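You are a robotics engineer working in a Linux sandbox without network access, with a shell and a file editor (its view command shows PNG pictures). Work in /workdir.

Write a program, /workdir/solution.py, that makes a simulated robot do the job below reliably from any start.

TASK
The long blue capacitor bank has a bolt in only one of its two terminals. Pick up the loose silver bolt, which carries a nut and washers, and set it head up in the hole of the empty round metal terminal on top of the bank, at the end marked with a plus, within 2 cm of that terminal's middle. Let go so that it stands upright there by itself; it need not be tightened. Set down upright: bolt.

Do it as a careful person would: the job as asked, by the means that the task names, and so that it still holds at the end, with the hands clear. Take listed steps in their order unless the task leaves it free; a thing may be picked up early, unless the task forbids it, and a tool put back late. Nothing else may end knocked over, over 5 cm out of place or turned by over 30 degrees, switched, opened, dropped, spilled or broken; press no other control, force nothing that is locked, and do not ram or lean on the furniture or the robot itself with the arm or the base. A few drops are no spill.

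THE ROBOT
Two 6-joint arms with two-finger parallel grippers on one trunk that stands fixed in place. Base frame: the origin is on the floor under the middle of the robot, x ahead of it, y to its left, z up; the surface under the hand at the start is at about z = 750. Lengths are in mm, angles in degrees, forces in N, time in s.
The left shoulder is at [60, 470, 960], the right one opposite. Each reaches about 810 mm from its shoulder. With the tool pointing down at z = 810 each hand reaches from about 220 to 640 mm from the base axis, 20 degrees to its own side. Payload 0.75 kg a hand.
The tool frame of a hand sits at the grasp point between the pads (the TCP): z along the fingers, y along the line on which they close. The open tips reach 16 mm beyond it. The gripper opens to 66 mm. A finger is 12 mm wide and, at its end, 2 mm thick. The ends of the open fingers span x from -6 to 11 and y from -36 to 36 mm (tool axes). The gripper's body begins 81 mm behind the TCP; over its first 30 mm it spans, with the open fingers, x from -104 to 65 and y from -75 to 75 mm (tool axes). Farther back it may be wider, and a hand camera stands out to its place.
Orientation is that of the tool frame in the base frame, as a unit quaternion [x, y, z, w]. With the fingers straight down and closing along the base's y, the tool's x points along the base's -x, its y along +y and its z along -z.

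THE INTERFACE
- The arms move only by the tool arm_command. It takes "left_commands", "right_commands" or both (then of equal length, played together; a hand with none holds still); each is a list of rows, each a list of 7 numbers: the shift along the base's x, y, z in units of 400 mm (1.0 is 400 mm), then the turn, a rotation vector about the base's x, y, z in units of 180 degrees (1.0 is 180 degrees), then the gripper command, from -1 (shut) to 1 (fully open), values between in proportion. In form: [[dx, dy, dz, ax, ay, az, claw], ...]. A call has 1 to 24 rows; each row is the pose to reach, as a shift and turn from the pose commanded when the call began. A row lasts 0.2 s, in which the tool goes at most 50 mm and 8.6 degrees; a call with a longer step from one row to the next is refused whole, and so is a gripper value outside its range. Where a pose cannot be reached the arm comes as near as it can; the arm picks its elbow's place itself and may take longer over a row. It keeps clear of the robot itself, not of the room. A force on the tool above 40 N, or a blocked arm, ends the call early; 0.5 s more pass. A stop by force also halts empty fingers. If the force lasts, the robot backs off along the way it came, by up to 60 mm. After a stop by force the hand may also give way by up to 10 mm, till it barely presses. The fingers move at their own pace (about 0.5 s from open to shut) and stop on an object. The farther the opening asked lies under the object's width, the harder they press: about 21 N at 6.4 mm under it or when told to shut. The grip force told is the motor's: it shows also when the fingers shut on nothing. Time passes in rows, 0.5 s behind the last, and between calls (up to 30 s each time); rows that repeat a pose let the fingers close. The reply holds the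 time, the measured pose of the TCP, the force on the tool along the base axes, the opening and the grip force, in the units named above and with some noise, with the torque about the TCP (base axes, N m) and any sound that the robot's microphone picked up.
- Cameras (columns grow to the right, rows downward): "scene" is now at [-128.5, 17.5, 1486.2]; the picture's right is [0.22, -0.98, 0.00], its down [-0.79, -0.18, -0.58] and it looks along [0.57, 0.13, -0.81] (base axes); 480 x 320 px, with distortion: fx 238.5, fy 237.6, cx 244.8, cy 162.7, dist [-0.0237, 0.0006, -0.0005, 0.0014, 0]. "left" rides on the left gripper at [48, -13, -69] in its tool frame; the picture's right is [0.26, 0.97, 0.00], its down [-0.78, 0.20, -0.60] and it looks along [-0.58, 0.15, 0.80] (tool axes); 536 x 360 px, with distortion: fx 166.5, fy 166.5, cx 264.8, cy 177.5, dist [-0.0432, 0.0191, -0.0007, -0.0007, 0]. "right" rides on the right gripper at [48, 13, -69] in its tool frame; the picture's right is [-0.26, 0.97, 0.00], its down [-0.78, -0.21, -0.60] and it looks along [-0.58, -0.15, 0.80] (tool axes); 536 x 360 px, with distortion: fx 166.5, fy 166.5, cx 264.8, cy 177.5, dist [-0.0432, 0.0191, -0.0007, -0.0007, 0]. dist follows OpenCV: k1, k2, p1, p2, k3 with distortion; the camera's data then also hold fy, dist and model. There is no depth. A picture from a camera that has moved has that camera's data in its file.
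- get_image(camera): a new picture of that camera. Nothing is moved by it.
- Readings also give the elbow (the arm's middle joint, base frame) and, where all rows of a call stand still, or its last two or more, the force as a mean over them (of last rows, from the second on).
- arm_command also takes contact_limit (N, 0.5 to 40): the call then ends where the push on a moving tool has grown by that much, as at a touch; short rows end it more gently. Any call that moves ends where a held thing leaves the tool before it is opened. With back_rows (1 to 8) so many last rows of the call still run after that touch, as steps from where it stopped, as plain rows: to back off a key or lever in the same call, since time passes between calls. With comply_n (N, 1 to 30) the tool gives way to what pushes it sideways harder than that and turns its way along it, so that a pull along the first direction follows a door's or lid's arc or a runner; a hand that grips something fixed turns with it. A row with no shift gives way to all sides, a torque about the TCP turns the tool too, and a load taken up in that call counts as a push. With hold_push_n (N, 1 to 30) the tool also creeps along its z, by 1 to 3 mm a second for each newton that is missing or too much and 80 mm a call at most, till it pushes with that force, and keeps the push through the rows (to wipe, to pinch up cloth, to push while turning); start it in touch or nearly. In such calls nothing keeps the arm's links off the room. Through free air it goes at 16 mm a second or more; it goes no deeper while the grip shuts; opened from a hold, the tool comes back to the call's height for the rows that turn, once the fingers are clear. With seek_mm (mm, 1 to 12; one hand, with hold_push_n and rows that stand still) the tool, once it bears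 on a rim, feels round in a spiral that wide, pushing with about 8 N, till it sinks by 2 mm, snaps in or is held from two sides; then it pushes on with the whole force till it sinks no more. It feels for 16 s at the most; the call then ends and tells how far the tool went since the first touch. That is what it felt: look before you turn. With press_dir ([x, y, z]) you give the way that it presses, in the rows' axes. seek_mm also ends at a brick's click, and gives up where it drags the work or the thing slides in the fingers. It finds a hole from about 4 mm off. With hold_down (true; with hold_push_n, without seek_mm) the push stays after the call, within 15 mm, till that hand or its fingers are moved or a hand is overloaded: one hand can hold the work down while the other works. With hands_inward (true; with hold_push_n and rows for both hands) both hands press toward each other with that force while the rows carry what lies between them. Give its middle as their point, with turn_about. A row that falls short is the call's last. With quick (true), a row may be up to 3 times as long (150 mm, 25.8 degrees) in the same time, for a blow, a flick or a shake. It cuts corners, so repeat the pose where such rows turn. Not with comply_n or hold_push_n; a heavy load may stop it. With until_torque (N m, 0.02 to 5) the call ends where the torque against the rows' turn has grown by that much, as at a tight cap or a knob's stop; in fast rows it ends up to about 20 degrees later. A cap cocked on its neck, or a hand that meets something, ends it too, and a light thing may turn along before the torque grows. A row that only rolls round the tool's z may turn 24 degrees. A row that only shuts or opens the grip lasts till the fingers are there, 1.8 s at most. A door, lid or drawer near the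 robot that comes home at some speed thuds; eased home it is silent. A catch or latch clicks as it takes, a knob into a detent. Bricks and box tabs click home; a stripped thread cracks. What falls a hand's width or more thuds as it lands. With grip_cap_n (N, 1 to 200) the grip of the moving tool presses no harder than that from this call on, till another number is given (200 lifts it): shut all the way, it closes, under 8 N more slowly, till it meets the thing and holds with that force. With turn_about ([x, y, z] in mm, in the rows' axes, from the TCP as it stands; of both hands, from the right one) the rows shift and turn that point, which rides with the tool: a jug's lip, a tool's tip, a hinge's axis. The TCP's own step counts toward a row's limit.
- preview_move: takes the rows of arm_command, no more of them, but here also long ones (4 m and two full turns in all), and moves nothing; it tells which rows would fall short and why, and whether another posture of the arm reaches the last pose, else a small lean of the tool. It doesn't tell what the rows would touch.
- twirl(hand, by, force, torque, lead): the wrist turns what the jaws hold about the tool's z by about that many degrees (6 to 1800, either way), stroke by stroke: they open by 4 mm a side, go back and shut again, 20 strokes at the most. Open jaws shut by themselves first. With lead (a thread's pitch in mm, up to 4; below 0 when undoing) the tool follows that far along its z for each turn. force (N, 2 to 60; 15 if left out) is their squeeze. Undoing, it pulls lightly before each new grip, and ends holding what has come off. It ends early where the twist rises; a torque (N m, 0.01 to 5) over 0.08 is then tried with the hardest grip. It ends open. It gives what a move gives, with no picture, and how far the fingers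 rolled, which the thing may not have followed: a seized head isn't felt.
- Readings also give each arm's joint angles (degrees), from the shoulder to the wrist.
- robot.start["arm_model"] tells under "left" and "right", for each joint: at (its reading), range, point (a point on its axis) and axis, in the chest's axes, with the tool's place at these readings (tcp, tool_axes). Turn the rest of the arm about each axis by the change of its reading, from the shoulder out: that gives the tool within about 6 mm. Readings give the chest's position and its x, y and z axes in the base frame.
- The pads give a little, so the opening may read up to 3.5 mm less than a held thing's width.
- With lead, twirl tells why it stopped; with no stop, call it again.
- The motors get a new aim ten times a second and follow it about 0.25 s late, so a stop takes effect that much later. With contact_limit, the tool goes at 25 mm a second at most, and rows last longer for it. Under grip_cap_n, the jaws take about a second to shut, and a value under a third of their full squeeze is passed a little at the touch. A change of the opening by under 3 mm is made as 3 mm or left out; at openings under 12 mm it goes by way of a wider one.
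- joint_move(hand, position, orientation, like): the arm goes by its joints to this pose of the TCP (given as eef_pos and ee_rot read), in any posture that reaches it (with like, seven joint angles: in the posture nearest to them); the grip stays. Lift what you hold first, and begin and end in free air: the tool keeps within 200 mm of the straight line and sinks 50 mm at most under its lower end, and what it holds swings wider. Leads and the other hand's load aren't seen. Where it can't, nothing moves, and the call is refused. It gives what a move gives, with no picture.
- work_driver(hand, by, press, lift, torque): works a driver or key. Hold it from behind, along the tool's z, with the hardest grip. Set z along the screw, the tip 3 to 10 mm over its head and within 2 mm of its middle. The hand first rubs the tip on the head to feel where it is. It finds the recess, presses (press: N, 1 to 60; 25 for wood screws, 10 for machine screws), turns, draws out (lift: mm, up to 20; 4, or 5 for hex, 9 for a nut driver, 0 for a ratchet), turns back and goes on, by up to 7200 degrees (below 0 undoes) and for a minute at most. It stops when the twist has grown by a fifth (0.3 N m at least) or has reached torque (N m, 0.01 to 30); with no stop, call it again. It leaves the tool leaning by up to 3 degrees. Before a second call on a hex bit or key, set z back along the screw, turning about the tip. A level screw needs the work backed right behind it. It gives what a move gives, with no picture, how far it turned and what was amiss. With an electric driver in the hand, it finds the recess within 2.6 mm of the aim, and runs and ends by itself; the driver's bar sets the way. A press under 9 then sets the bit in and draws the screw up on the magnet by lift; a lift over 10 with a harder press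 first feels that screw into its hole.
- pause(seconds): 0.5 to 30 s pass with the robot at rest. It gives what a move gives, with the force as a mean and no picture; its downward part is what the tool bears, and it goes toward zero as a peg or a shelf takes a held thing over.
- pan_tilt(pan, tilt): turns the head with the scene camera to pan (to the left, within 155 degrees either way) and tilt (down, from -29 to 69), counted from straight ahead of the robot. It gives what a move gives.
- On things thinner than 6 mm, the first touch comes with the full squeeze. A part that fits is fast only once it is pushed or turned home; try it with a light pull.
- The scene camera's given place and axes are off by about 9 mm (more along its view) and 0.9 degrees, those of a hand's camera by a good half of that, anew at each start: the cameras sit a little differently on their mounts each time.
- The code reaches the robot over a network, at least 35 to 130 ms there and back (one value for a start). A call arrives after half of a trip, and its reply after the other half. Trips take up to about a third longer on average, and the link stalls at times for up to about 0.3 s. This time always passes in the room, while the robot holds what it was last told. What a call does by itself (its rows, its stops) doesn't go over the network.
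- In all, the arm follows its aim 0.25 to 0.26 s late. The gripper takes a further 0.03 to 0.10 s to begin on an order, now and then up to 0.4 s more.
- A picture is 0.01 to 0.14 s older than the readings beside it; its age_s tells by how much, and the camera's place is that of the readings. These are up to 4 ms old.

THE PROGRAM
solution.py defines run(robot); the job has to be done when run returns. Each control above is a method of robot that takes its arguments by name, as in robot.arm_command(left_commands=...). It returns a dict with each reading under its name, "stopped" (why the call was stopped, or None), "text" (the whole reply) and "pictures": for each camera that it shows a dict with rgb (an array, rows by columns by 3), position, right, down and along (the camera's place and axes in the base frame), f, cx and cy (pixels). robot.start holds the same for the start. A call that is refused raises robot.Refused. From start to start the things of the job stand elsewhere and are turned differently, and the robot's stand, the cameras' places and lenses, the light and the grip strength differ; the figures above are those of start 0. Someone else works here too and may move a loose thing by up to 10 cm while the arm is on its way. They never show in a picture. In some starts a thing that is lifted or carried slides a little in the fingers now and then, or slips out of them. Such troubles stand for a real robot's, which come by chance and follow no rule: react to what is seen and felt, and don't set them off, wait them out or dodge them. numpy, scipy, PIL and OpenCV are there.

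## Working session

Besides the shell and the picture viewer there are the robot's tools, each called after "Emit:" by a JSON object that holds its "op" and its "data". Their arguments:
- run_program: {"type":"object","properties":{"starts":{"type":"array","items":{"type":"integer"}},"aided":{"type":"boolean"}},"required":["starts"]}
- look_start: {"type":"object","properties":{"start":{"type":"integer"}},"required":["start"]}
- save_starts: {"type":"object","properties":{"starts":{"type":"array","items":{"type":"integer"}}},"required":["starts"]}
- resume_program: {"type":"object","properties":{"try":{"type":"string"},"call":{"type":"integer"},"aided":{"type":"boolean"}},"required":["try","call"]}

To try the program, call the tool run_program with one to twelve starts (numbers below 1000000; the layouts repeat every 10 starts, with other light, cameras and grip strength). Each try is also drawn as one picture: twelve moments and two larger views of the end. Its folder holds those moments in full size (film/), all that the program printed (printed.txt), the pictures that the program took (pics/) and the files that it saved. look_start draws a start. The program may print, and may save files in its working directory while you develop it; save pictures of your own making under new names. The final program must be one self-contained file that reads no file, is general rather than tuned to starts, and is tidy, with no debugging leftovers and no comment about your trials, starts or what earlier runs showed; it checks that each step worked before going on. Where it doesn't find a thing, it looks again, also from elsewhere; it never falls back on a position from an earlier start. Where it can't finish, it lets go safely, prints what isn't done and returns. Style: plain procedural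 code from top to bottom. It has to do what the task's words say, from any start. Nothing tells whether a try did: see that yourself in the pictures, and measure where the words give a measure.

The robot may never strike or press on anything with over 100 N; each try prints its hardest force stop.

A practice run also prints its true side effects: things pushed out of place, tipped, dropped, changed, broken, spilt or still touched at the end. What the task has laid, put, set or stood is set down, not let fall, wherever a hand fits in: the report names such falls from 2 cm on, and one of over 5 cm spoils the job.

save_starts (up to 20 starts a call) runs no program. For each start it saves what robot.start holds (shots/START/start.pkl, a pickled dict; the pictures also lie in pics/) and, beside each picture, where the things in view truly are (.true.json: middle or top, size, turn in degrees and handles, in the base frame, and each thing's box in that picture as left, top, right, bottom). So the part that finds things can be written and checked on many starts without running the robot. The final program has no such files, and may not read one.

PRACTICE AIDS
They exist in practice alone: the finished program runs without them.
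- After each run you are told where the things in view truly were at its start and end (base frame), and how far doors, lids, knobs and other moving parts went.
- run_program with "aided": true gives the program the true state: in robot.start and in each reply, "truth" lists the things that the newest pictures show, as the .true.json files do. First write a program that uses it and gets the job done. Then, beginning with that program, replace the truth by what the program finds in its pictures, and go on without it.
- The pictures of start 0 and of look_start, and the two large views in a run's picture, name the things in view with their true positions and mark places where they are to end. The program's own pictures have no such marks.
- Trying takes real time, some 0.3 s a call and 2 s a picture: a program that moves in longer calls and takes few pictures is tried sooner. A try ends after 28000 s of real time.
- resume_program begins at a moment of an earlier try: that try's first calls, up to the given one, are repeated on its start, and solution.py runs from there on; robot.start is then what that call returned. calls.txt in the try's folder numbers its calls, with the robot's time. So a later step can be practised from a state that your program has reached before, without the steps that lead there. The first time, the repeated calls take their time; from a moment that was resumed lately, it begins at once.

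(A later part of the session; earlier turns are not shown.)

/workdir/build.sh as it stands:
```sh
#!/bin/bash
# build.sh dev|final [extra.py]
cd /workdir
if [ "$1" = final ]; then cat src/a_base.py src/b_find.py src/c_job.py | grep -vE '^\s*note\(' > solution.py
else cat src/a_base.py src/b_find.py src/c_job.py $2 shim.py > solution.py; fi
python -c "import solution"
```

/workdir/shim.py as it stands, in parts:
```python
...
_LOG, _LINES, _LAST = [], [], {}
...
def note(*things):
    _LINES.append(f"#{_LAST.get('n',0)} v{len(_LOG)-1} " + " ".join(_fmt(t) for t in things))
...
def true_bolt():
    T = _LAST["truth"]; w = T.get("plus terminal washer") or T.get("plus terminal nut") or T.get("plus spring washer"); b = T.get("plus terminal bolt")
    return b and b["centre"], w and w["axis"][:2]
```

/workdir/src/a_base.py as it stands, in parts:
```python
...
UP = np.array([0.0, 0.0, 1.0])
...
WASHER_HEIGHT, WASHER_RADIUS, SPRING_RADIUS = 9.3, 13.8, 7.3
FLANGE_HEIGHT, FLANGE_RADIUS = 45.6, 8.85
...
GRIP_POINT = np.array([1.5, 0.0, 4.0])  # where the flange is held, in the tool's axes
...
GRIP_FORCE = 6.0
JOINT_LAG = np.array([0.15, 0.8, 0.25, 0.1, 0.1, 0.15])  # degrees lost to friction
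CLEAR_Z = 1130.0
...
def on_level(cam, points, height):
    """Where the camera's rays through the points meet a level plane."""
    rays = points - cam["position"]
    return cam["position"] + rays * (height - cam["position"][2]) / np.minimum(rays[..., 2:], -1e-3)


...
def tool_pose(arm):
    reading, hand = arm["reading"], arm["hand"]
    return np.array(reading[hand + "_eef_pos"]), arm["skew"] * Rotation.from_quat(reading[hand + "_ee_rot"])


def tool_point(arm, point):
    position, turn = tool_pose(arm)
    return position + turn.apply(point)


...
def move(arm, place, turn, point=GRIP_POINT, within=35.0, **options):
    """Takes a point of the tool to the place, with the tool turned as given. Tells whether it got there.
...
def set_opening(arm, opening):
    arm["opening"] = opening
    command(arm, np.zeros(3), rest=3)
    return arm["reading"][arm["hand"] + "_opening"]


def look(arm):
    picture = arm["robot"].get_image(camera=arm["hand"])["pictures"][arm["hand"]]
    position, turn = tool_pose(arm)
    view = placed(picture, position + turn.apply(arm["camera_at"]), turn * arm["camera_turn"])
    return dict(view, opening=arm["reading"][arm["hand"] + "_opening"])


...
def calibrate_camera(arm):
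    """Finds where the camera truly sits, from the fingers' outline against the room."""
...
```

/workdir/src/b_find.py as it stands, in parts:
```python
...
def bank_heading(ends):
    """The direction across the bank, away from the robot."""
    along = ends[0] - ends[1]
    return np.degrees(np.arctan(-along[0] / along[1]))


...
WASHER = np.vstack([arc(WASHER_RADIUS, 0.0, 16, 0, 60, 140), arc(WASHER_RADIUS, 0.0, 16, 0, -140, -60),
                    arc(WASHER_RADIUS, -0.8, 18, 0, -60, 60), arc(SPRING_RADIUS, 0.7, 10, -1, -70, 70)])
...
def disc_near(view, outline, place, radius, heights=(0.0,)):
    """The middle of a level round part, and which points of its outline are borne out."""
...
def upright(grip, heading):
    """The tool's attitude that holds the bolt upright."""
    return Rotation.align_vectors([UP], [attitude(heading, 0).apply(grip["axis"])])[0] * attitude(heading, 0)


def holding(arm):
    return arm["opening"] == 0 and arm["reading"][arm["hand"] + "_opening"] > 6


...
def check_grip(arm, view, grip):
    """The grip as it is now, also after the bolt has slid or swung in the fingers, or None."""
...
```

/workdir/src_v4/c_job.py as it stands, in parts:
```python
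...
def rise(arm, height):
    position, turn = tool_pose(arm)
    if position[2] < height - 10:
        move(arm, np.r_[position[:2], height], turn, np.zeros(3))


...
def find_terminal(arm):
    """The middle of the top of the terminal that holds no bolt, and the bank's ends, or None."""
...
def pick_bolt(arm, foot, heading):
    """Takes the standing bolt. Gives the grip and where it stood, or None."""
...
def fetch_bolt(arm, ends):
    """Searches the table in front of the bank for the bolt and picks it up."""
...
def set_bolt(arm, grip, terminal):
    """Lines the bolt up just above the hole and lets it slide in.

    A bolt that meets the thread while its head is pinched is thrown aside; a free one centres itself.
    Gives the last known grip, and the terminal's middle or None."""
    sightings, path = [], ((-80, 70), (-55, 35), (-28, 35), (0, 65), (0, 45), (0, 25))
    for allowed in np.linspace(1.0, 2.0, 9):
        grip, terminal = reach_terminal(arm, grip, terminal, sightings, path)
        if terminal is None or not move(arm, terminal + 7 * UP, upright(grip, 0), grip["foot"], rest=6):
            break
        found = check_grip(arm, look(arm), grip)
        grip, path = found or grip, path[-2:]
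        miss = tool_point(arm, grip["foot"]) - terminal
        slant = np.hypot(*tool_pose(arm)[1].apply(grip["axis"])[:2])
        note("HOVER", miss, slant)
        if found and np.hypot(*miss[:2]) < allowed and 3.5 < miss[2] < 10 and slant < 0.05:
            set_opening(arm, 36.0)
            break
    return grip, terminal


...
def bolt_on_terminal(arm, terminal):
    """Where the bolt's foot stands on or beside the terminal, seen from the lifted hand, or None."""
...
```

Emit:
{"op": "resume_program", "data": {"try": "052_start100", "call": 46, "aided": true}}

```text
start 100: the program crashed; ended at 62 s after 1 calls; force stops 0; side effects: plus bolt is still touched; picture: runs/054_start100/film.png
truly, at the start (base frame, mm): plus terminal bolt middle [248.0, 105.0, 776.0], turned -128.0 degrees; supercapacitor bank middle [335.0, 49.0, 821.0], turned -82.0 degrees; hand fan middle [246.0, 428.0, 831.0], turned 51.0 degrees; load resistor middle [380.0, -430.0, 757.0], turned -78.0 degrees; test lamp middle [500.0, -450.0, 771.0], turned -98.0 degrees; glass fuse middle [470.0, -535.0, 753.0], turned -65.0 degrees; adapter plus wire middle [369.0, 392.0, 779.0]; red tape marker middle [355.0, 369.0, 776.0], turned -91.0 degrees; fan stand middle [246.0, 428.0, 763.0], turned 51.0 degrees; spanner middle [270.0, -500.0, 754.0], turned -82.0 degrees; ceramic fuse middle [510.0, -547.0, 753.0], turned -105.0 degrees; marker pen middle [370.0, -640.0, 759.0], turned 7.0 degrees; adapter plus wire middle [352.0, 322.0, 759.0]; power strip middle [427.0, 374.0, 766.0], turned -115.0 degrees; nine-volt battery middle [620.0, -415.0, 774.0], turned -80.0 degrees; power adapter middle [486.0, 322.0, 791.0], turned -115.0 degrees
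truly, at the end (base frame, mm): plus terminal bolt middle [312.0, 206.0, 927.0], turned -139.0 degrees; supercapacitor bank middle [335.0, 49.0, 821.0], turned -82.0 degrees; plus terminal nut middle [312.0, 206.0, 916.0], turned to 90.0 degrees (shut 0.0, open 7862.0); plus spring washer middle [312.0, 206.0, 912.0], slid to 0.3 (shut 0.0, open 28.0); plus terminal washer middle [312.0, 206.0, 910.0], slid to -0.2 (shut 0.0, open 27.0); taped splice middle [374.0, 273.0, 755.0], turned -90.0 degrees; adapter plus wire middle [352.0, 322.0, 759.0]; adapter plus wire middle [414.0, 140.0, 754.0]; red tape marker middle [355.0, 369.0, 776.0], turned -91.0 degrees; red clip lead middle [451.0, 140.0, 758.0]; tied hank of adapter cord middle [464.0, 175.0, 758.0], turned -90.0 degrees; fan rotor middle [246.0, 428.0, 858.0], turned to -0.0 degrees (shut 0.0, open 360.0); adapter cord middle [488.0, 238.0, 771.0]; adapter plus wire middle [369.0, 392.0, 779.0]; hand fan middle [246.0, 428.0, 831.0], turned 51.0 degrees; adapter minus wire middle [430.0, 66.0, 752.0]
truly, parts that move: minus terminal washer slides from 0 (shut) to 43 (open) mm: -0 at the start, -0 to -0 on the way, -0 at the end; red alligator clip lever turns from 0 (shut) to 38 (open) degrees: -0 at the start, -0 to -0 on the way, -0 at the end; plus terminal washer slides from 0 (shut) to 27 (open) mm: -0.2 at the start, -0.2 to -0.2 on the way, -0.2 at the end; pliers handle turns from 0 (shut) to 34 (open) degrees: 5 at the start, 5 to 5 on the way, 5 at the end; plus terminal nut turns from 0 (shut) to 7862 (open) degrees: 90 at the start, 90 to 90 on the way, 90 at the end; plus spring washer slides from 0 (shut) to 28 (open) mm: 0.3 at the start, 0.3 to 0.3 on the way, 0.3 at the end; fan rotor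 turns from 0 (shut) to 360 (open) degrees: -0 at the start, -0 to -0 on the way, -0 at the end
Traceback (most recent call last):
  File "solution.py", line 5, in run
    show("hover", robot.get_image(camera="left"))
    ~~~~^^^^^^^^^^^^^^^^^^^^^^^^^^^^^^^^^^^^^^^^^
  File "solution.py", line 3, in show
    print(tag, r["left_eef_pos"], r["left_opening"], {k[5:]: (v["centre"], v.get("axis"), v.get("foot_top_z")) for k, v in T.items()})
               ~^^^^^^^^^^^^^^^^
KeyError: 'left_eef_pos'
```

```bash
cd /workdir && cat > solution.py <<'EOF'
def show(tag, r):
    T = {t["name"]: t for t in r["truth"] if t["name"].startswith("plus")}
    print(tag, {k[5:]: (v["centre"], v.get("axis"), v.get("yaw")) for k, v in T.items() if "bolt" in k or "terminal washer" in k})
def run(robot):
    print(robot.start["left_opening"], robot.start["left_gripper_force"])
    show("hover", robot.get_image(camera="left"))
    robot.arm_command(left_commands=[[0,0,0,0,0,0,36/33-1]]*4)
    show("open", robot.get_image(camera="left"))
    robot.pause(seconds=3)
    show("later", robot.get_image(camera="left"))
EOF
```

```text
(no output)
```

Emit:
{"op": "resume_program", "data": {"try": "052_start100", "call": 46, "aided": true}}

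```text
start 100: the program ran to its end; ended at 68 s after 5 calls; force stops 0; side effects: none; picture: runs/055_start100/film.png
truly, at the start (base frame, mm): plus terminal bolt middle [248.0, 105.0, 776.0], turned -128.0 degrees; supercapacitor bank middle [335.0, 49.0, 821.0], turned -82.0 degrees; hand fan middle [246.0, 428.0, 831.0], turned 51.0 degrees; load resistor middle [380.0, -430.0, 757.0], turned -78.0 degrees; test lamp middle [500.0, -450.0, 771.0], turned -98.0 degrees; glass fuse middle [470.0, -535.0, 753.0], turned -65.0 degrees; adapter plus wire middle [369.0, 392.0, 779.0]; red tape marker middle [355.0, 369.0, 776.0], turned -91.0 degrees; fan stand middle [246.0, 428.0, 763.0], turned 51.0 degrees; spanner middle [270.0, -500.0, 754.0], turned -82.0 degrees; ceramic fuse middle [510.0, -547.0, 753.0], turned -105.0 degrees; marker pen middle [370.0, -640.0, 759.0], turned 7.0 degrees; adapter plus wire middle [352.0, 322.0, 759.0]; power strip middle [427.0, 374.0, 766.0], turned -115.0 degrees; nine-volt battery middle [620.0, -415.0, 774.0], turned -80.0 degrees; power adapter middle [486.0, 322.0, 791.0], turned -115.0 degrees
truly, at the end (base frame, mm): plus terminal bolt middle [313.0, 206.0, 919.0], turned -143.0 degrees; supercapacitor bank middle [335.0, 49.0, 821.0], turned -82.0 degrees; plus terminal nut middle [313.0, 206.0, 908.0], turned to 90.0 degrees (shut 0.0, open 7862.0); plus spring washer middle [313.0, 206.0, 904.0], slid to 0.3 (shut 0.0, open 28.0); plus terminal washer middle [313.0, 206.0, 901.0], slid to -0.2 (shut 0.0, open 27.0); taped splice middle [374.0, 273.0, 755.0], turned -90.0 degrees; adapter plus wire middle [352.0, 322.0, 759.0]; adapter plus wire middle [414.0, 140.0, 754.0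]; red tape marker middle [355.0, 369.0, 776.0], turned -91.0 degrees; red clip lead middle [451.0, 140.0, 758.0]; tied hank of adapter cord middle [464.0, 175.0, 758.0], turned -90.0 degrees; fan rotor middle [246.0, 428.0, 858.0], turned to -0.0 degrees (shut 0.0, open 360.0); adapter cord middle [488.0, 238.0, 771.0]; adapter plus wire middle [369.0, 392.0, 779.0]; power adapter middle [486.0, 322.0, 791.0], turned -115.0 degrees; hand fan middle [246.0, 428.0, 831.0], turned 51.0 degrees
truly, parts that move: plus terminal nut turns from 0 (shut) to 7862 (open) degrees: 90 at the start, 90 to 90 on the way, 90 at the end; plus spring washer slides from 0 (shut) to 28 (open) mm: 0.3 at the start, 0.3 to 0.3 on the way, 0.3 at the end; plus terminal washer slides from 0 (shut) to 27 (open) mm: -0.2 at the start, -0.2 to -0.2 on the way, -0.2 at the end; fan rotor turns from 0 (shut) to 360 (open) degrees: -0 at the start, -0 to -0 on the way, -0 at the end; fan button slides from 0 (shut) to 2 (open) mm: -0 at the start, -0 to -0 on the way, -0 at the end
15.5 4.1
hover {'terminal bolt': ([312.0, 206.0, 927.0], None, -139.0), 'terminal washer': ([312.0, 206.0, 910.0], [-0.01, 0.0, 1.0], None)}
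open {'terminal bolt': ([313.0, 206.0, 919.0], None, -143.0), 'terminal washer': ([313.0, 206.0, 901.0], [0.0, 0.0, 1.0], None)}
later {'terminal bolt': ([313.0, 206.0, 919.0], None, -143.0), 'terminal washer': ([313.0, 206.0, 901.0], [0.0, 0.0, 1.0], None)}
```

```bash
cd /workdir && cat > solution.py <<'EOF'
def show(tag, r):
    T = {t["name"]: t for t in r["truth"] if t["name"].startswith("plus")}
    print(tag, {k[5:]: (v["centre"], v.get("axis"), v.get("yaw")) for k, v in T.items() if "bolt" in k or "terminal washer" in k})
def run(robot):
    print(robot.start["text"])
    show("open", robot.get_image(camera="left"))
    robot.pause(seconds=10)
    show("later", robot.get_image(camera="left"))
EOF
```

```text
(no output)
```

Emit:
{"op": "resume_program", "data": {"try": "052_start100", "call": 48, "aided": true}}

```text
start 100: the program ran to its end; ended at 75 s after 3 calls; force stops 0; side effects: none; picture: runs/056_start100/film.png
truly, at the start (base frame, mm): plus terminal bolt middle [248.0, 105.0, 776.0], turned -128.0 degrees; supercapacitor bank middle [335.0, 49.0, 821.0], turned -82.0 degrees; hand fan middle [246.0, 428.0, 831.0], turned 51.0 degrees; load resistor middle [380.0, -430.0, 757.0], turned -78.0 degrees; test lamp middle [500.0, -450.0, 771.0], turned -98.0 degrees; glass fuse middle [470.0, -535.0, 753.0], turned -65.0 degrees; adapter plus wire middle [369.0, 392.0, 779.0]; red tape marker middle [355.0, 369.0, 776.0], turned -91.0 degrees; fan stand middle [246.0, 428.0, 763.0], turned 51.0 degrees; spanner middle [270.0, -500.0, 754.0], turned -82.0 degrees; ceramic fuse middle [510.0, -547.0, 753.0], turned -105.0 degrees; marker pen middle [370.0, -640.0, 759.0], turned 7.0 degrees; adapter plus wire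 middle [352.0, 322.0, 759.0]; power strip middle [427.0, 374.0, 766.0], turned -115.0 degrees; nine-volt battery middle [620.0, -415.0, 774.0], turned -80.0 degrees; power adapter middle [486.0, 322.0, 791.0], turned -115.0 degrees
truly, at the end (base frame, mm): plus terminal bolt middle [313.0, 204.0, 919.0], turned -140.0 degrees; supercapacitor bank middle [335.0, 49.0, 821.0], turned -82.0 degrees; plus terminal nut middle [313.0, 204.0, 908.0], turned to 90.0 degrees (shut 0.0, open 7862.0); plus spring washer middle [313.0, 204.0, 904.0], slid to 0.3 (shut 0.0, open 28.0); plus terminal washer middle [313.0, 203.0, 901.0], slid to -0.2 (shut 0.0, open 27.0); taped splice middle [374.0, 273.0, 755.0], turned -90.0 degrees; adapter plus wire middle [352.0, 322.0, 759.0]; adapter plus wire middle [414.0, 140.0, 754.0]; red tape marker middle [355.0, 369.0, 776.0], turned -91.0 degrees; red clip lead middle [451.0, 140.0, 758.0]; tied hank of adapter cord middle [464.0, 175.0, 758.0], turned -90.0 degrees; fan rotor middle [246.0, 428.0, 858.0], turned to -0.0 degrees (shut 0.0, open 360.0); adapter cord middle [488.0, 238.0, 771.0]; adapter plus wire middle [369.0, 392.0, 779.0]; power adapter middle [486.0, 322.0, 791.0], turned -115.0 degrees; hand fan middle [246.0, 428.0, 831.0], turned 51.0 degrees
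truly, parts that move: plus terminal nut turns from 0 (shut) to 7862 (open) degrees: 90 at the start, 90 to 90 on the way, 90 at the end; plus spring washer slides from 0 (shut) to 28 (open) mm: 0.3 at the start, 0.3 to 0.3 on the way, 0.3 at the end; plus terminal washer slides from 0 (shut) to 27 (open) mm: -0.2 at the start, -0.2 to -0.2 on the way, -0.2 at the end; fan rotor turns from 0 (shut) to 360 (open) degrees: -0 at the start, -0 to -0 on the way, -0 at the end; fan button slides from 0 (shut) to 2 (open) mm: -0 at the start, -0 to -0 on the way, -0 at the end
clock: 64.2
left_eef_pos: [316.9, 211.2, 949.0]
left_ee_rot: [0.039, 0.996, 0.016, 0.082]
left_force: [-4.3, 4.2, 1.0]
left_mean force: [-2.65, 2.76, 1.6]
left_torque: [-0.25, -0.21, -0.04]
left_opening: 36.4
left_gripper_force: 0.0
left_joint angles: [49.6, 1.6, 0.0, 110.3, -9.1, 63.3, 48.8]
left_elbow: [104.0, 418.0, 1257.9]
right_eef_pos: [395.9, -469.0, 1139.5]
right_ee_rot: [-0.001, 1.0, -0.001, 0.006]
right_force: [-1.6, -0.9, -0.3]
right_mean force: [-1.29, 0.19, -0.17]
right_torque: [0.02, -0.01, 0.03]
right_opening: 66.0
right_gripper_force: 0.0
right_joint angles: [0.2, -3.0, 0.0, 78.2, -0.1, 104.2, 0.1]
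right_elbow: [104.1, -469.9, 1263.1]
left joints allow a turn about the tool's z of: [220.0, -120.0]
chest position: [-0.0, 0.1, 960.0]
chest axes: [[1.0, 0.0, 0.0], [0.0, 1.0, 0.0], [0.0, 0.0, 1.0]]
head pan, tilt: [-8.4, 59.8]
open {'terminal bolt': ([313.0, 204.0, 919.0], None, -140.0), 'terminal washer': ([313.0, 203.0, 901.0], [0.0, 0.01, 1.0], None)}
later {'terminal bolt': ([313.0, 204.0, 919.0], None, -140.0), 'terminal washer': ([313.0, 203.0, 901.0], [0.0, 0.01, 1.0], None)}
```

```bash
cd /workdir && python - <<'EOF'
p='src/c_job.py'; s=open(p).read()
s=s.replace('terminal + 7 * UP, upright','terminal + RELEASE_GAP * UP, upright').replace('3.5 < miss[2] < 10','abs(miss[2] - RELEASE_GAP) < 3')
open(p,'w').write(s)
p='src/a_base.py'; s=open(p).read()
s=s.replace('JOINT_LAG =','RELEASE_GAP = 7.0\nJOINT_LAG =')
open(p,'w').write(s)
EOF
cat > x_release.py <<'EOF'

GAPS = [7, 4, 2, 7, 4, 2, 4, 2, 7, 0, 0, 0]
def do_job(arm):
    global RELEASE_GAP
    calibrate_camera(arm)
    terminal, ends = find_terminal(arm)
    taken = fetch_bolt(arm, ends)
    for gap in GAPS:
        RELEASE_GAP = gap
        grip, stood = taken
        rise(arm, terminal[2] + 110)
        grip, terminal = set_bolt(arm, grip, terminal)
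        if holding(arm) or terminal is None: return "x no release"
        before = _LAST["truth"]
        standing = bolt_on_terminal(arm, terminal)
        after = _LAST["truth"]
        note("TRIAL", gap)
        if standing is None: return "x fell"
        note("RESULT", standing - terminal)
        taken = pick_bolt(arm, standing, bank_heading(ends))
        if not taken: return "x no pick"
    set_opening(arm, 36.0) if False else None
    RELEASE_GAP = 5
    rise(arm, terminal[2] + 110)
    set_bolt(arm, taken[0], terminal)
EOF
./build.sh dev x_release.py
cat > t_rel.py <<'EOF'
import sys,glob,re,numpy as np
num=lambda s:[float(x) for x in re.findall(r'-?\d+\.?\d*',s)]
for run in sorted(sum([glob.glob(f'runs/{a}_start*') for a in sys.argv[1:]],[])):
    L=[l.split(' ',2)[2].strip() for l in open(run+'/notes.txt') if l.startswith('#')]
    print(run[5:],open(run+'/printed.txt').read().strip()[:30],[l[:50] for l in L if l.startswith(('STOP','TEXT'))])
    T=None
    for k,l in enumerate(L):
        if l.startswith('truth'):
            x=num(l); T=x if len(x)==10 else (x[:5]+[np.nan]*2+x[5:] if len(x)==8 else None)
        if l.startswith('held'): op=num(l)[-1]; fx=num(l)[0]
        if l.startswith('HOVER'): H=T; est=num(l); hop=op; hx=fx
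        if l.startswith('TRIAL'):
            c=np.array(H[7:9])+[-22,157]; f=lambda t:(t[0]-26*t[5]-c[0],t[1]-26*t[6]-c[1],t[2]-919)
            res=num(L[k+1])[:2] if k+1<len(L) and L[k+1].startswith('RESULT') else None
            print('  %s open %.1f fx %.1f est %.1f %.1f %.1f true %.1f %.1f %.0f tilt %.2f %.2f'%(l[6:],hop,hx,*est[:3],*f(H),*H[5:7]),'->',T and '%.1f %.1f %.0f (%.2f %.2f)'%(*f(T),*T[5:7]),res)
EOF
```

```text
(no output)
```

Emit:
{"op": "run_program", "data": {"starts": [110,111,112,113], "aided": true}}

```text
start 110: the program ran to its end; ended at 433 s after 403 calls; force stops 0; side effects: supercap was pushed out of place; picture: runs/057_start110/film.png
truly, at the start (base frame, mm): plus terminal bolt middle [248.0, 105.0, 776.0], turned -129.0 degrees; supercapacitor bank middle [335.0, 49.0, 821.0], turned -82.0 degrees; minus terminal bolt middle [359.0, -117.0, 919.0], turned -82.0 degrees; minus terminal washer middle [359.0, -117.0, 894.0], slid to -0.0 (shut 0.0, open 43.0); plus terminal nut middle [248.0, 105.0, 765.0], turned to 90.0 degrees (shut 0.0, open 7862.0); hand fan middle [246.0, 428.0, 831.0], turned 51.0 degrees; plus terminal washer middle [248.0, 105.0, 758.0], slid to -0.2 (shut 0.0, open 27.0); red-flagged bare wire end middle [391.0, 422.0, 779.0], turned -90.0 degrees; adapter minus wire middle [430.0, 66.0, 752.0]; adapter plus wire middle [369.0, 392.0, 779.0]; black meter lead middle [466.0, 22.0, 762.0]; red meter lead middle [468.0, 43.0, 764.0]; tub lid middle [388.0, 588.0, 774.0], turned -90.0 degrees; adapter plus wire middle [414.0, 140.0, 754.0]; red tape marker middle [355.0, 368.0, 776.0], turned -91.0 degrees; red banana plug middle [504.0, -49.0, 783.0], turned -97.0 degrees
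truly, at the end (base frame, mm): plus terminal bolt middle [287.0, 255.0, 919.0], turned -166.0 degrees; supercapacitor bank middle [318.0, 99.0, 821.0], turned -79.0 degrees; plus terminal nut middle [287.0, 255.0, 908.0], turned to 90.0 degrees (shut 0.0, open 7862.0); plus spring washer middle [287.0, 255.0, 904.0], slid to 0.3 (shut 0.0, open 28.0); plus terminal washer middle [287.0, 255.0, 901.0], slid to -0.2 (shut 0.0, open 27.0); fan rotor middle [246.0, 428.0, 858.0], turned to -0.0 degrees (shut 0.0, open 360.0); hand fan middle [246.0, 428.0, 831.0], turned 51.0 degrees; power adapter middle [486.0, 322.0, 791.0], turned -115.0 degrees; red tape marker middle [355.0, 368.0, 776.0], turned -91.0 degrees; adapter plus wire middle [369.0, 392.0, 779.0]; fan button middle [260.0, 416.0, 792.0], slid to -0.0 (shut 0.0, open 2.0); adapter plus wire middle [352.0, 322.0, 759.0]; power strip middle [427.0, 374.0, 766.0], turned -115.0 degrees; load resistor middle [380.0, -430.0, 757.0], turned -78.0 degrees; adapter plus wire middle [405.0, 223.0, 755.0]; adapter cord middle [488.0, 238.0, 771.0]
truly, parts that move: minus terminal washer slides from 0 (shut) to 43 (open) mm: -0 at the start, -0 to -0 on the way, -0 at the end; plus terminal nut turns from 0 (shut) to 7862 (open) degrees: 90 at the start, 90 to 90 on the way, 90 at the end; plus terminal washer slides from 0 (shut) to 27 (open) mm: -0.2 at the start, -0.2 to -0.2 on the way, -0.2 at the end; red alligator clip lever turns from 0 (shut) to 38 (open) degrees: -0 at the start, -0 to -0 on the way, -0 at the end; black alligator clip lever turns from 0 (shut) to 38 (open) degrees: -0 at the start, -0 to -0 on the way, -0 at the end; fan rotor turns from 0 (shut) to 360 (open) degrees: -0 at the start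, -0 to -0 on the way, -0 at the end; fan button slides from 0 (shut) to 2 (open) mm: -0 at the start, -0 to -0 on the way, -0 at the end; pliers handle turns from 0 (shut) to 34 (open) degrees: 5 at the start, 5 to 5 on the way, 5 at the end
Not done: x no release.

start 111: the program ran to its end; ended at 175 s after 138 calls; force stops 0; side effects: plus bolt is still touched; picture: runs/057_start111/film.png
truly, at the start (base frame, mm): plus terminal bolt middle [302.0, -20.0, 776.0], turned -111.0 degrees; supercapacitor bank middle [385.0, 49.0, 821.0], turned -82.0 degrees; minus terminal bolt middle [409.0, -117.0, 919.0], turned -82.0 degrees; minus terminal nut middle [409.0, -117.0, 900.0], turned to 90.0 degrees (shut 0.0, open 12470.0); minus terminal washer middle [409.0, -117.0, 894.0], slid to -0.0 (shut 0.0, open 43.0); fan rotor middle [296.0, 428.0, 858.0], turned to -0.0 degrees (shut 0.0, open 360.0); plus terminal washer middle [302.0, -20.0, 758.0], slid to -0.2 (shut 0.0, open 27.0); hand fan middle [296.0, 428.0, 831.0], turned 51.0 degrees; red tape marker middle [405.0, 369.0, 776.0], turned -91.0 degrees; adapter plus wire middle [419.0, 392.0, 779.0]; power adapter middle [536.0, 322.0, 791.0], turned -115.0 degrees; adapter plus wire middle [402.0, 322.0, 759.0]; power strip middle [477.0, 374.0, 766.0], turned -115.0 degrees; taped splice middle [424.0, 273.0, 755.0], turned -90.0 degrees; pliers handle middle [317.0, -197.0, 756.0], turned to 5.0 degrees (shut 0.0, open 34.0); pliers middle [338.0, -199.0, 756.0], turned 81.0 degrees
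truly, at the end (base frame, mm): plus terminal bolt middle [367.0, 334.0, 1122.0], turned -133.0 degrees; supercapacitor bank middle [379.0, 64.0, 821.0], turned -81.0 degrees; plus terminal nut middle [373.0, 335.0, 1112.0], turned to 90.0 degrees (shut 0.0, open 7862.0); plus spring washer middle [376.0, 335.0, 1109.0], slid to 0.3 (shut 0.0, open 28.0); plus terminal washer middle [377.0, 335.0, 1107.0], slid to -0.2 (shut 0.0, open 27.0); hand fan middle [296.0, 428.0, 831.0], turned 51.0 degrees; minus terminal bolt middle [407.0, -101.0, 919.0], turned -81.0 degrees; power adapter middle [536.0, 322.0, 791.0], turned -115.0 degrees; minus terminal nut middle [407.0, -101.0, 900.0], turned to 90.0 degrees (shut 0.0, open 12470.0); load resistor middle [430.0, -430.0, 757.0], turned -78.0 degrees; minus terminal washer middle [407.0, -101.0, 894.0], slid to -0.0 (shut 0.0, open 43.0); power strip middle [477.0, 374.0, 766.0], turned -115.0 degrees; fan stand middle [296.0, 428.0, 763.0], turned 51.0 degrees; spanner middle [320.0, -500.0, 754.0], turned -82.0 degrees; black alligator clip lever middle [402.0, -260.0, 756.0], turned to -0.0 degrees (shut 0.0, open 38.0); black alligator clip middle [409.0, -257.0, 756.0], turned 138.0 degrees
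truly, parts that move: minus terminal nut turns from 0 (shut) to 12470 (open) degrees: 90 at the start, 90 to 90 on the way, 90 at the end; minus terminal washer slides from 0 (shut) to 43 (open) mm: -0 at the start, -0 to -0 on the way, -0 at the end; fan rotor turns from 0 (shut) to 360 (open) degrees: -0 at the start, -0 to -0 on the way, -0 at the end; plus terminal washer slides from 0 (shut) to 27 (open) mm: -0.2 at the start, -0.2 to -0.2 on the way, -0.2 at the end; pliers handle turns from 0 (shut) to 34 (open) degrees: 5 at the start, 5 to 5 on the way, 5 at the end; red alligator clip lever turns from 0 (shut) to 38 (open) degrees: -0 at the start, -0 to -0 on the way, -0 at the end; black alligator clip lever turns from 0 (shut) to 38 (open) degrees: -0 at the start, -0 to -0 on the way, -0 at the end; plus terminal nut turns from 0 (shut) to 7862 (open) degrees: 90 at the start, 90 to 90 on the way, 90 at the end
Not done: x no release.

start 112: the program ran to its end; ended at 214 s after 188 calls; force stops 2, the hardest at 40 N; side effects: supercap tipped; supercap was pushed out of place; plus bolt was dropped, not set down; picture: runs/057_start112/film.png
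truly, at the start (base frame, mm): plus terminal bolt middle [302.0, 42.0, 776.0], turned -154.0 degrees; supercapacitor bank middle [385.0, 49.0, 821.0], turned -82.0 degrees; minus terminal bolt middle [409.0, -117.0, 919.0], turned -82.0 degrees; minus terminal nut middle [409.0, -117.0, 900.0], turned to 90.0 degrees (shut 0.0, open 12470.0); minus terminal washer middle [409.0, -117.0, 894.0], slid to -0.0 (shut 0.0, open 43.0); plus terminal nut middle [302.0, 42.0, 765.0], turned to 90.0 degrees (shut 0.0, open 7862.0); plus terminal washer middle [302.0, 42.0, 758.0], slid to -0.2 (shut 0.0, open 27.0); adapter minus wire middle [480.0, 66.0, 752.0]; pliers handle middle [317.0, -197.0, 756.0], turned to 5.0 degrees (shut 0.0, open 34.0); pliers middle [338.0, -199.0, 756.0], turned 81.0 degrees; adapter plus wire middle [464.0, 140.0, 754.0]; black meter lead middle [516.0, 22.0, 762.0]; hand fan middle [296.0, 428.0, 831.0], turned 51.0 degrees; red meter lead middle [518.0, 43.0, 764.0]; red banana plug middle [554.0, -49.0, 783.0], turned -97.0 degrees; black banana plug middle [551.0, -68.0, 783.0], turned -97.0 degrees
truly, at the end (base frame, mm): plus terminal bolt middle [552.0, 191.0, 827.0], turned 143.0 degrees; supercapacitor bank middle [470.0, 26.0, 800.0], turned -86.0 degrees; fan rotor middle [296.0, 428.0, 858.0], turned to -0.0 degrees (shut 0.0, open 360.0); hand fan middle [296.0, 428.0, 831.0], turned 51.0 degrees; fan button middle [310.0, 417.0, 792.0], slid to -0.0 (shut 0.0, open 2.0); red tape marker middle [405.0, 369.0, 776.0], turned -91.0 degrees; adapter plus wire middle [419.0, 392.0, 779.0]; adapter plus wire middle [402.0, 322.0, 759.0]; power adapter middle [536.0, 322.0, 791.0], turned -115.0 degrees; plus terminal washer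 middle [535.0, 190.0, 822.0], slid to -0.2 (shut 0.0, open 27.0); plus spring washer middle [537.0, 190.0, 823.0], slid to 0.3 (shut 0.0, open 28.0); plus terminal nut middle [542.0, 190.0, 824.0], turned to 90.0 degrees (shut 0.0, open 7862.0); power strip middle [477.0, 374.0, 766.0], turned -115.0 degrees; fan stand middle [296.0, 428.0, 763.0], turned 51.0 degrees; load resistor middle [430.0, -430.0, 757.0], turned -78.0 degrees; spanner middle [320.0, -500.0, 754.0], turned -82.0 degrees
truly, parts that move: minus terminal nut turns from 0 (shut) to 12470 (open) degrees: 90 at the start, 90 to 90 on the way, 90 at the end; minus terminal washer slides from 0 (shut) to 43 (open) mm: -0 at the start, -0 to -0 on the way, -0 at the end; plus terminal nut turns from 0 (shut) to 7862 (open) degrees: 90 at the start, 90 to 90 on the way, 90 at the end; plus terminal washer slides from 0 (shut) to 27 (open) mm: -0.2 at the start, -0.2 to 0 on the way, -0.2 at the end; pliers handle turns from 0 (shut) to 34 (open) degrees: 5 at the start, 5 to 5 on the way, 5 at the end; fan button slides from 0 (shut) to 2 (open) mm: -0 at the start, -0 to -0 on the way, -0 at the end; black alligator clip lever turns from 0 (shut) to 38 (open) degrees: -0 at the start, -0 to -0 on the way, -0 at the end; red alligator clip lever turns from 0 (shut) to 38 (open) degrees: -0 at the start, -0 to -0 on the way, -0 at the end
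Not done: x no release.

start 113: the program ran to its end; ended at 112 s after 93 calls; force stops 0; side effects: plus bolt is still touched; picture: runs/057_start113/film.png
truly, at the start (base frame, mm): plus terminal bolt middle [304.0, 30.0, 776.0], turned 174.0 degrees; supercapacitor bank middle [385.0, 99.0, 821.0], turned -82.0 degrees; spanner middle [320.0, -450.0, 754.0], turned -82.0 degrees; load resistor middle [430.0, -380.0, 757.0], turned -78.0 degrees; marker pen middle [420.0, -590.0, 759.0], turned 7.0 degrees; fan rotor middle [296.0, 478.0, 858.0], turned to -0.0 degrees (shut 0.0, open 360.0); glass fuse middle [520.0, -485.0, 753.0], turned -65.0 degrees; test lamp middle [550.0, -400.0, 771.0], turned -98.0 degrees; ceramic fuse middle [560.0, -497.0, 753.0], turned -105.0 degrees; hand fan middle [296.0, 478.0, 831.0], turned 51.0 degrees; pen middle [400.0, -660.0, 755.0], turned -6.0 degrees; red tape marker middle [405.0, 419.0, 776.0], turned -91.0 degrees; adapter plus wire middle [419.0, 442.0, 779.0]; power adapter middle [536.0, 372.0, 791.0], turned -115.0 degrees; adapter plus wire middle [402.0, 372.0, 759.0]; power strip middle [477.0, 424.0, 766.0], turned -115.0 degrees
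truly, at the end (base frame, mm): plus terminal bolt middle [358.0, 336.0, 1102.0], turned 171.0 degrees; supercapacitor bank middle [381.0, 101.0, 821.0], turned -80.0 degrees; plus terminal nut middle [357.0, 338.0, 1092.0], turned to 90.0 degrees (shut 0.0, open 7862.0); plus spring washer middle [356.0, 338.0, 1087.0], slid to 0.3 (shut 0.0, open 28.0); plus terminal washer middle [356.0, 339.0, 1085.0], slid to -0.2 (shut 0.0, open 27.0); hand fan middle [296.0, 478.0, 831.0], turned 51.0 degrees; red tape marker middle [405.0, 419.0, 776.0], turned -91.0 degrees; adapter plus wire middle [419.0, 442.0, 779.0]; adapter plus wire middle [402.0, 372.0, 759.0]; power adapter middle [536.0, 372.0, 791.0], turned -115.0 degrees; taped splice middle [424.0, 323.0, 755.0], turned -90.0 degrees; red-flagged bare wire end middle [441.0, 472.0, 779.0], turned -90.0 degrees; load resistor middle [430.0, -380.0, 757.0], turned -78.0 degrees; spanner middle [320.0, -450.0, 754.0], turned -82.0 degrees; power strip middle [477.0, 424.0, 766.0], turned -115.0 degrees; marker pen middle [420.0, -590.0, 759.0], turned 7.0 degrees
truly, parts that move: fan rotor turns from 0 (shut) to 360 (open) degrees: -0 at the start, -0 to -0 on the way, -0 at the end; red alligator clip lever turns from 0 (shut) to 38 (open) degrees: -0 at the start, -0 to -0 on the way, -0 at the end; minus terminal washer slides from 0 (shut) to 43 (open) mm: -0 at the start, -0 to -0 on the way, -0 at the end; plus terminal nut turns from 0 (shut) to 7862 (open) degrees: 90 at the start, 90 to 90 on the way, 90 at the end; plus terminal washer slides from 0 (shut) to 27 (open) mm: -0.2 at the start, -0.2 to -0.2 on the way, -0.2 at the end; multimeter range dial turns from 0 (shut) to 180 (open) degrees: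 54 at the start, 54 to 54 on the way, 54 at the end; black probe-end clip lever turns from 0 (shut) to 38 (open) degrees: 3.1 at the start, 3.1 to 3.1 on the way, 3.1 at the end; pliers handle turns from 0 (shut) to 34 (open) degrees: 5 at the start, 5 to 5 on the way, 5 at the end
Not done: x no release.
```

```bash
cd /workdir && python t_rel.py 057
```

```text
057_start110 Not done: x no release. ['STOPPED stopped in row 6 (left hand): the held thi', 'TEXT stopped in row 6 (left hand): the held thing ']
  7 open 14.8 fx -0.8 est -0.5 0.5 4.7 true -1.5 -0.3 6 tilt -0.02 0.01 -> 0.0 0.0 0 (0.00 0.00) [0.345, -0.245]
  4 open 15.2 fx 2.0 est 0.4 -0.2 4.0 true -2.7 -1.3 4 tilt -0.01 0.01 -> -2.0 0.0 0 (0.00 0.00) [0.237, -0.023]
  2 open 15.2 fx 1.2 est -1.1 -0.2 2.4 true -4.7 -1.2 2 tilt -0.01 -0.03 -> -6.0 -2.0 0 (0.00 0.00) [-2.3, -1.9]
  7 open 15.0 fx 0.6 est 0.7 -0.4 7.7 true -3.5 -1.5 8 tilt -0.02 0.02 -> -3.0 0.0 0 (0.00 0.00) [0.26, 0.09]
  4 open 15.2 fx 1.6 est 0.6 0.7 3.9 true -5.7 -0.3 4 tilt -0.01 0.01 -> -6.0 0.0 0 (0.00 0.00) [-0.016, 0.197]
  2 open 15.4 fx 0.8 est -0.2 -0.8 2.0 true -9.7 -1.5 3 tilt -0.01 0.02 -> -9.0 -1.0 0 (0.00 0.00) [-0.405, -0.239]
  4 open 15.2 fx -0.6 est -0.4 -1.0 5.4 true -9.7 -2.3 7 tilt -0.01 0.01 -> -8.0 -3.5 0 (0.00 0.02) [-0.338, -2.6]
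  2 open 15.2 fx 2.0 est -0.6 -0.2 2.1 true -8.7 -1.3 3 tilt -0.01 0.01 -> -8.0 -1.0 0 (0.00 0.00) [0.242, 0.027]
  7 open 15.2 fx 2.0 est 0.4 -0.0 8.2 true -8.7 -1.0 10 tilt -0.01 0.00 -> -8.0 -1.0 0 (0.00 0.00) [-0.192, -0.067]
057_start111 Not done: x no release. []
  7 open 13.2 fx -1.3 est 0.9 0.0 7.2 true 0.5 0.3 7 tilt -0.02 -0.01 -> 0.0 0.0 0 (0.00 0.00) [0.244, 0.305]
  4 open 15.0 fx -0.6 est -0.2 0.2 6.6 true -1.5 0.7 6 tilt -0.02 0.01 -> -1.0 0.0 0 (0.00 0.00) [0.082, 0.229]
057_start112 Not done: x no release. ['STOPPED stopped in row 4 (left hand): the force on', 'TEXT stops so far: 1, the hardest at 40 N', 'TEXT stopped in row 4 (left hand): the force on th', 'STOPPED stopped in row 8 (left hand): the force on', 'TEXT heard: thud', 'TEXT stops so far: 2, the hardest at 40 N', 'TEXT stopped in row 8 (left hand): the force on th', 'TEXT stops so far: 2, the hardest at 40 N']
  7 open 14.3 fx 0.4 est -0.3 0.2 8.9 true -2.2 0.3 11 tilt -0.03 -0.01 -> 0.0 0.0 0 (0.00 0.00) [0.401, 0.366]
  4 open 15.2 fx 1.8 est -0.3 0.5 3.5 true -1.5 0.5 4 tilt -0.02 -0.02 -> 0.0 0.0 0 (0.00 0.00) [0.384, 0.184]
  2 open 14.8 fx 0.8 est 0.7 0.6 1.5 true -1.5 0.3 2 tilt -0.02 -0.01 -> -1.0 0.0 0 (0.00 0.00) [0.403, 0.144]
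  7 open 14.8 fx 0.6 est -0.3 -0.1 6.5 true -3.5 -0.7 7 tilt -0.02 -0.01 -> -2.0 0.0 0 (0.00 0.00) [0.951, 0.45]
057_start113 Not done: x no release. []
  7 open 15.0 fx 0.8 est -0.3 -0.1 5.9 true -0.5 1.0 5 tilt -0.02 0.00 -> 0.0 0.0 0 (0.00 0.00) [0.026, -0.154]
```

```bash
cd /workdir && grep -h RESULT runs/04[4-8]*/notes.txt runs/053*/notes.txt | python -c "
import sys,re,numpy as np
A=np.array([[float(x) for x in re.findall(r'-?\d+\.?\d*',l.split('RESULT')[1])][:2] for l in sys.stdin if 'None' not in l]); print(len(A),A.mean(0),A.std(0),np.sort(np.hypot(*A.T)).round(1))"
cat > x_table.py <<'EOF'

PLAN = [(g, d) for _ in range(3) for d in (4.0, 6.0) for g in (7, 4, 2)]
def washer_px(arm, view, grip, drop):
    place = tool_point(arm, grip["foot"]) + (WASHER_HEIGHT - drop) * UP
    w, borne = disc_near(view, WASHER, place, 8)
    return on_level(view, w, place[2]), borne.mean()
def do_job(arm):
    calibrate_camera(arm)
    terminal, ends = find_terminal(arm)
    heading = bank_heading(ends)
    taken = fetch_bolt(arm, ends)
    for k, (gap, depth) in enumerate(PLAN):
        grip, stood = taken
        for h in (45, 25, gap):
            move(arm, stood + h * UP, upright(grip, heading), grip["foot"], rest=2 if h > 20 else 6)
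            view = look(arm)
            grip = check_grip(arm, view, grip) or grip
        T0 = true_bolt(); drop = T0[0][2] - 776
        a, s0 = washer_px(arm, view, grip, 0)
        op = view["opening"]; p0 = tool_pose(arm)[0]
        set_opening(arm, 36.0)
        view = look(arm); T1 = true_bolt()
        b, s1 = washer_px(arm, view, grip, drop)
        across = Rotation.from_euler("z", -heading, degrees=True).apply(b - a)
        note("TRIAL", gap, drop, op, grip["flange"][0], across[:2], s1, T0[1] or [9, 9], np.array(T1[0]) - T0[0] if T1[0] else None, tool_pose(arm)[0] - p0)
        if T1[0] is None or T1[0][2] < 774: return "x fell"
        foot = b - WASHER_HEIGHT * UP; foot[2] = stood[2]
        move(arm, foot + (FLANGE_HEIGHT + 60) * UP, tool_pose(arm)[1])
        if k + 1 == len(PLAN): return None
        GRIP_POINT[2] = PLAN[k + 1][1]
        taken = pick_bolt(arm, foot, heading)
        if not taken: return "x no pick"
EOF
./build.sh dev x_table.py
```

```text
31 [0.24477419 0.21964516] [0.55976151 0.57069389] [0.  0.1 0.1 0.1 0.2 0.2 0.2 0.2 0.3 0.3 0.3 0.4 0.4 0.4 0.4 0.5 0.5 0.5
 0.5 0.7 0.7 0.9 0.9 1.  1.  1.  1.1 1.5 1.6 1.8 2.4]
```

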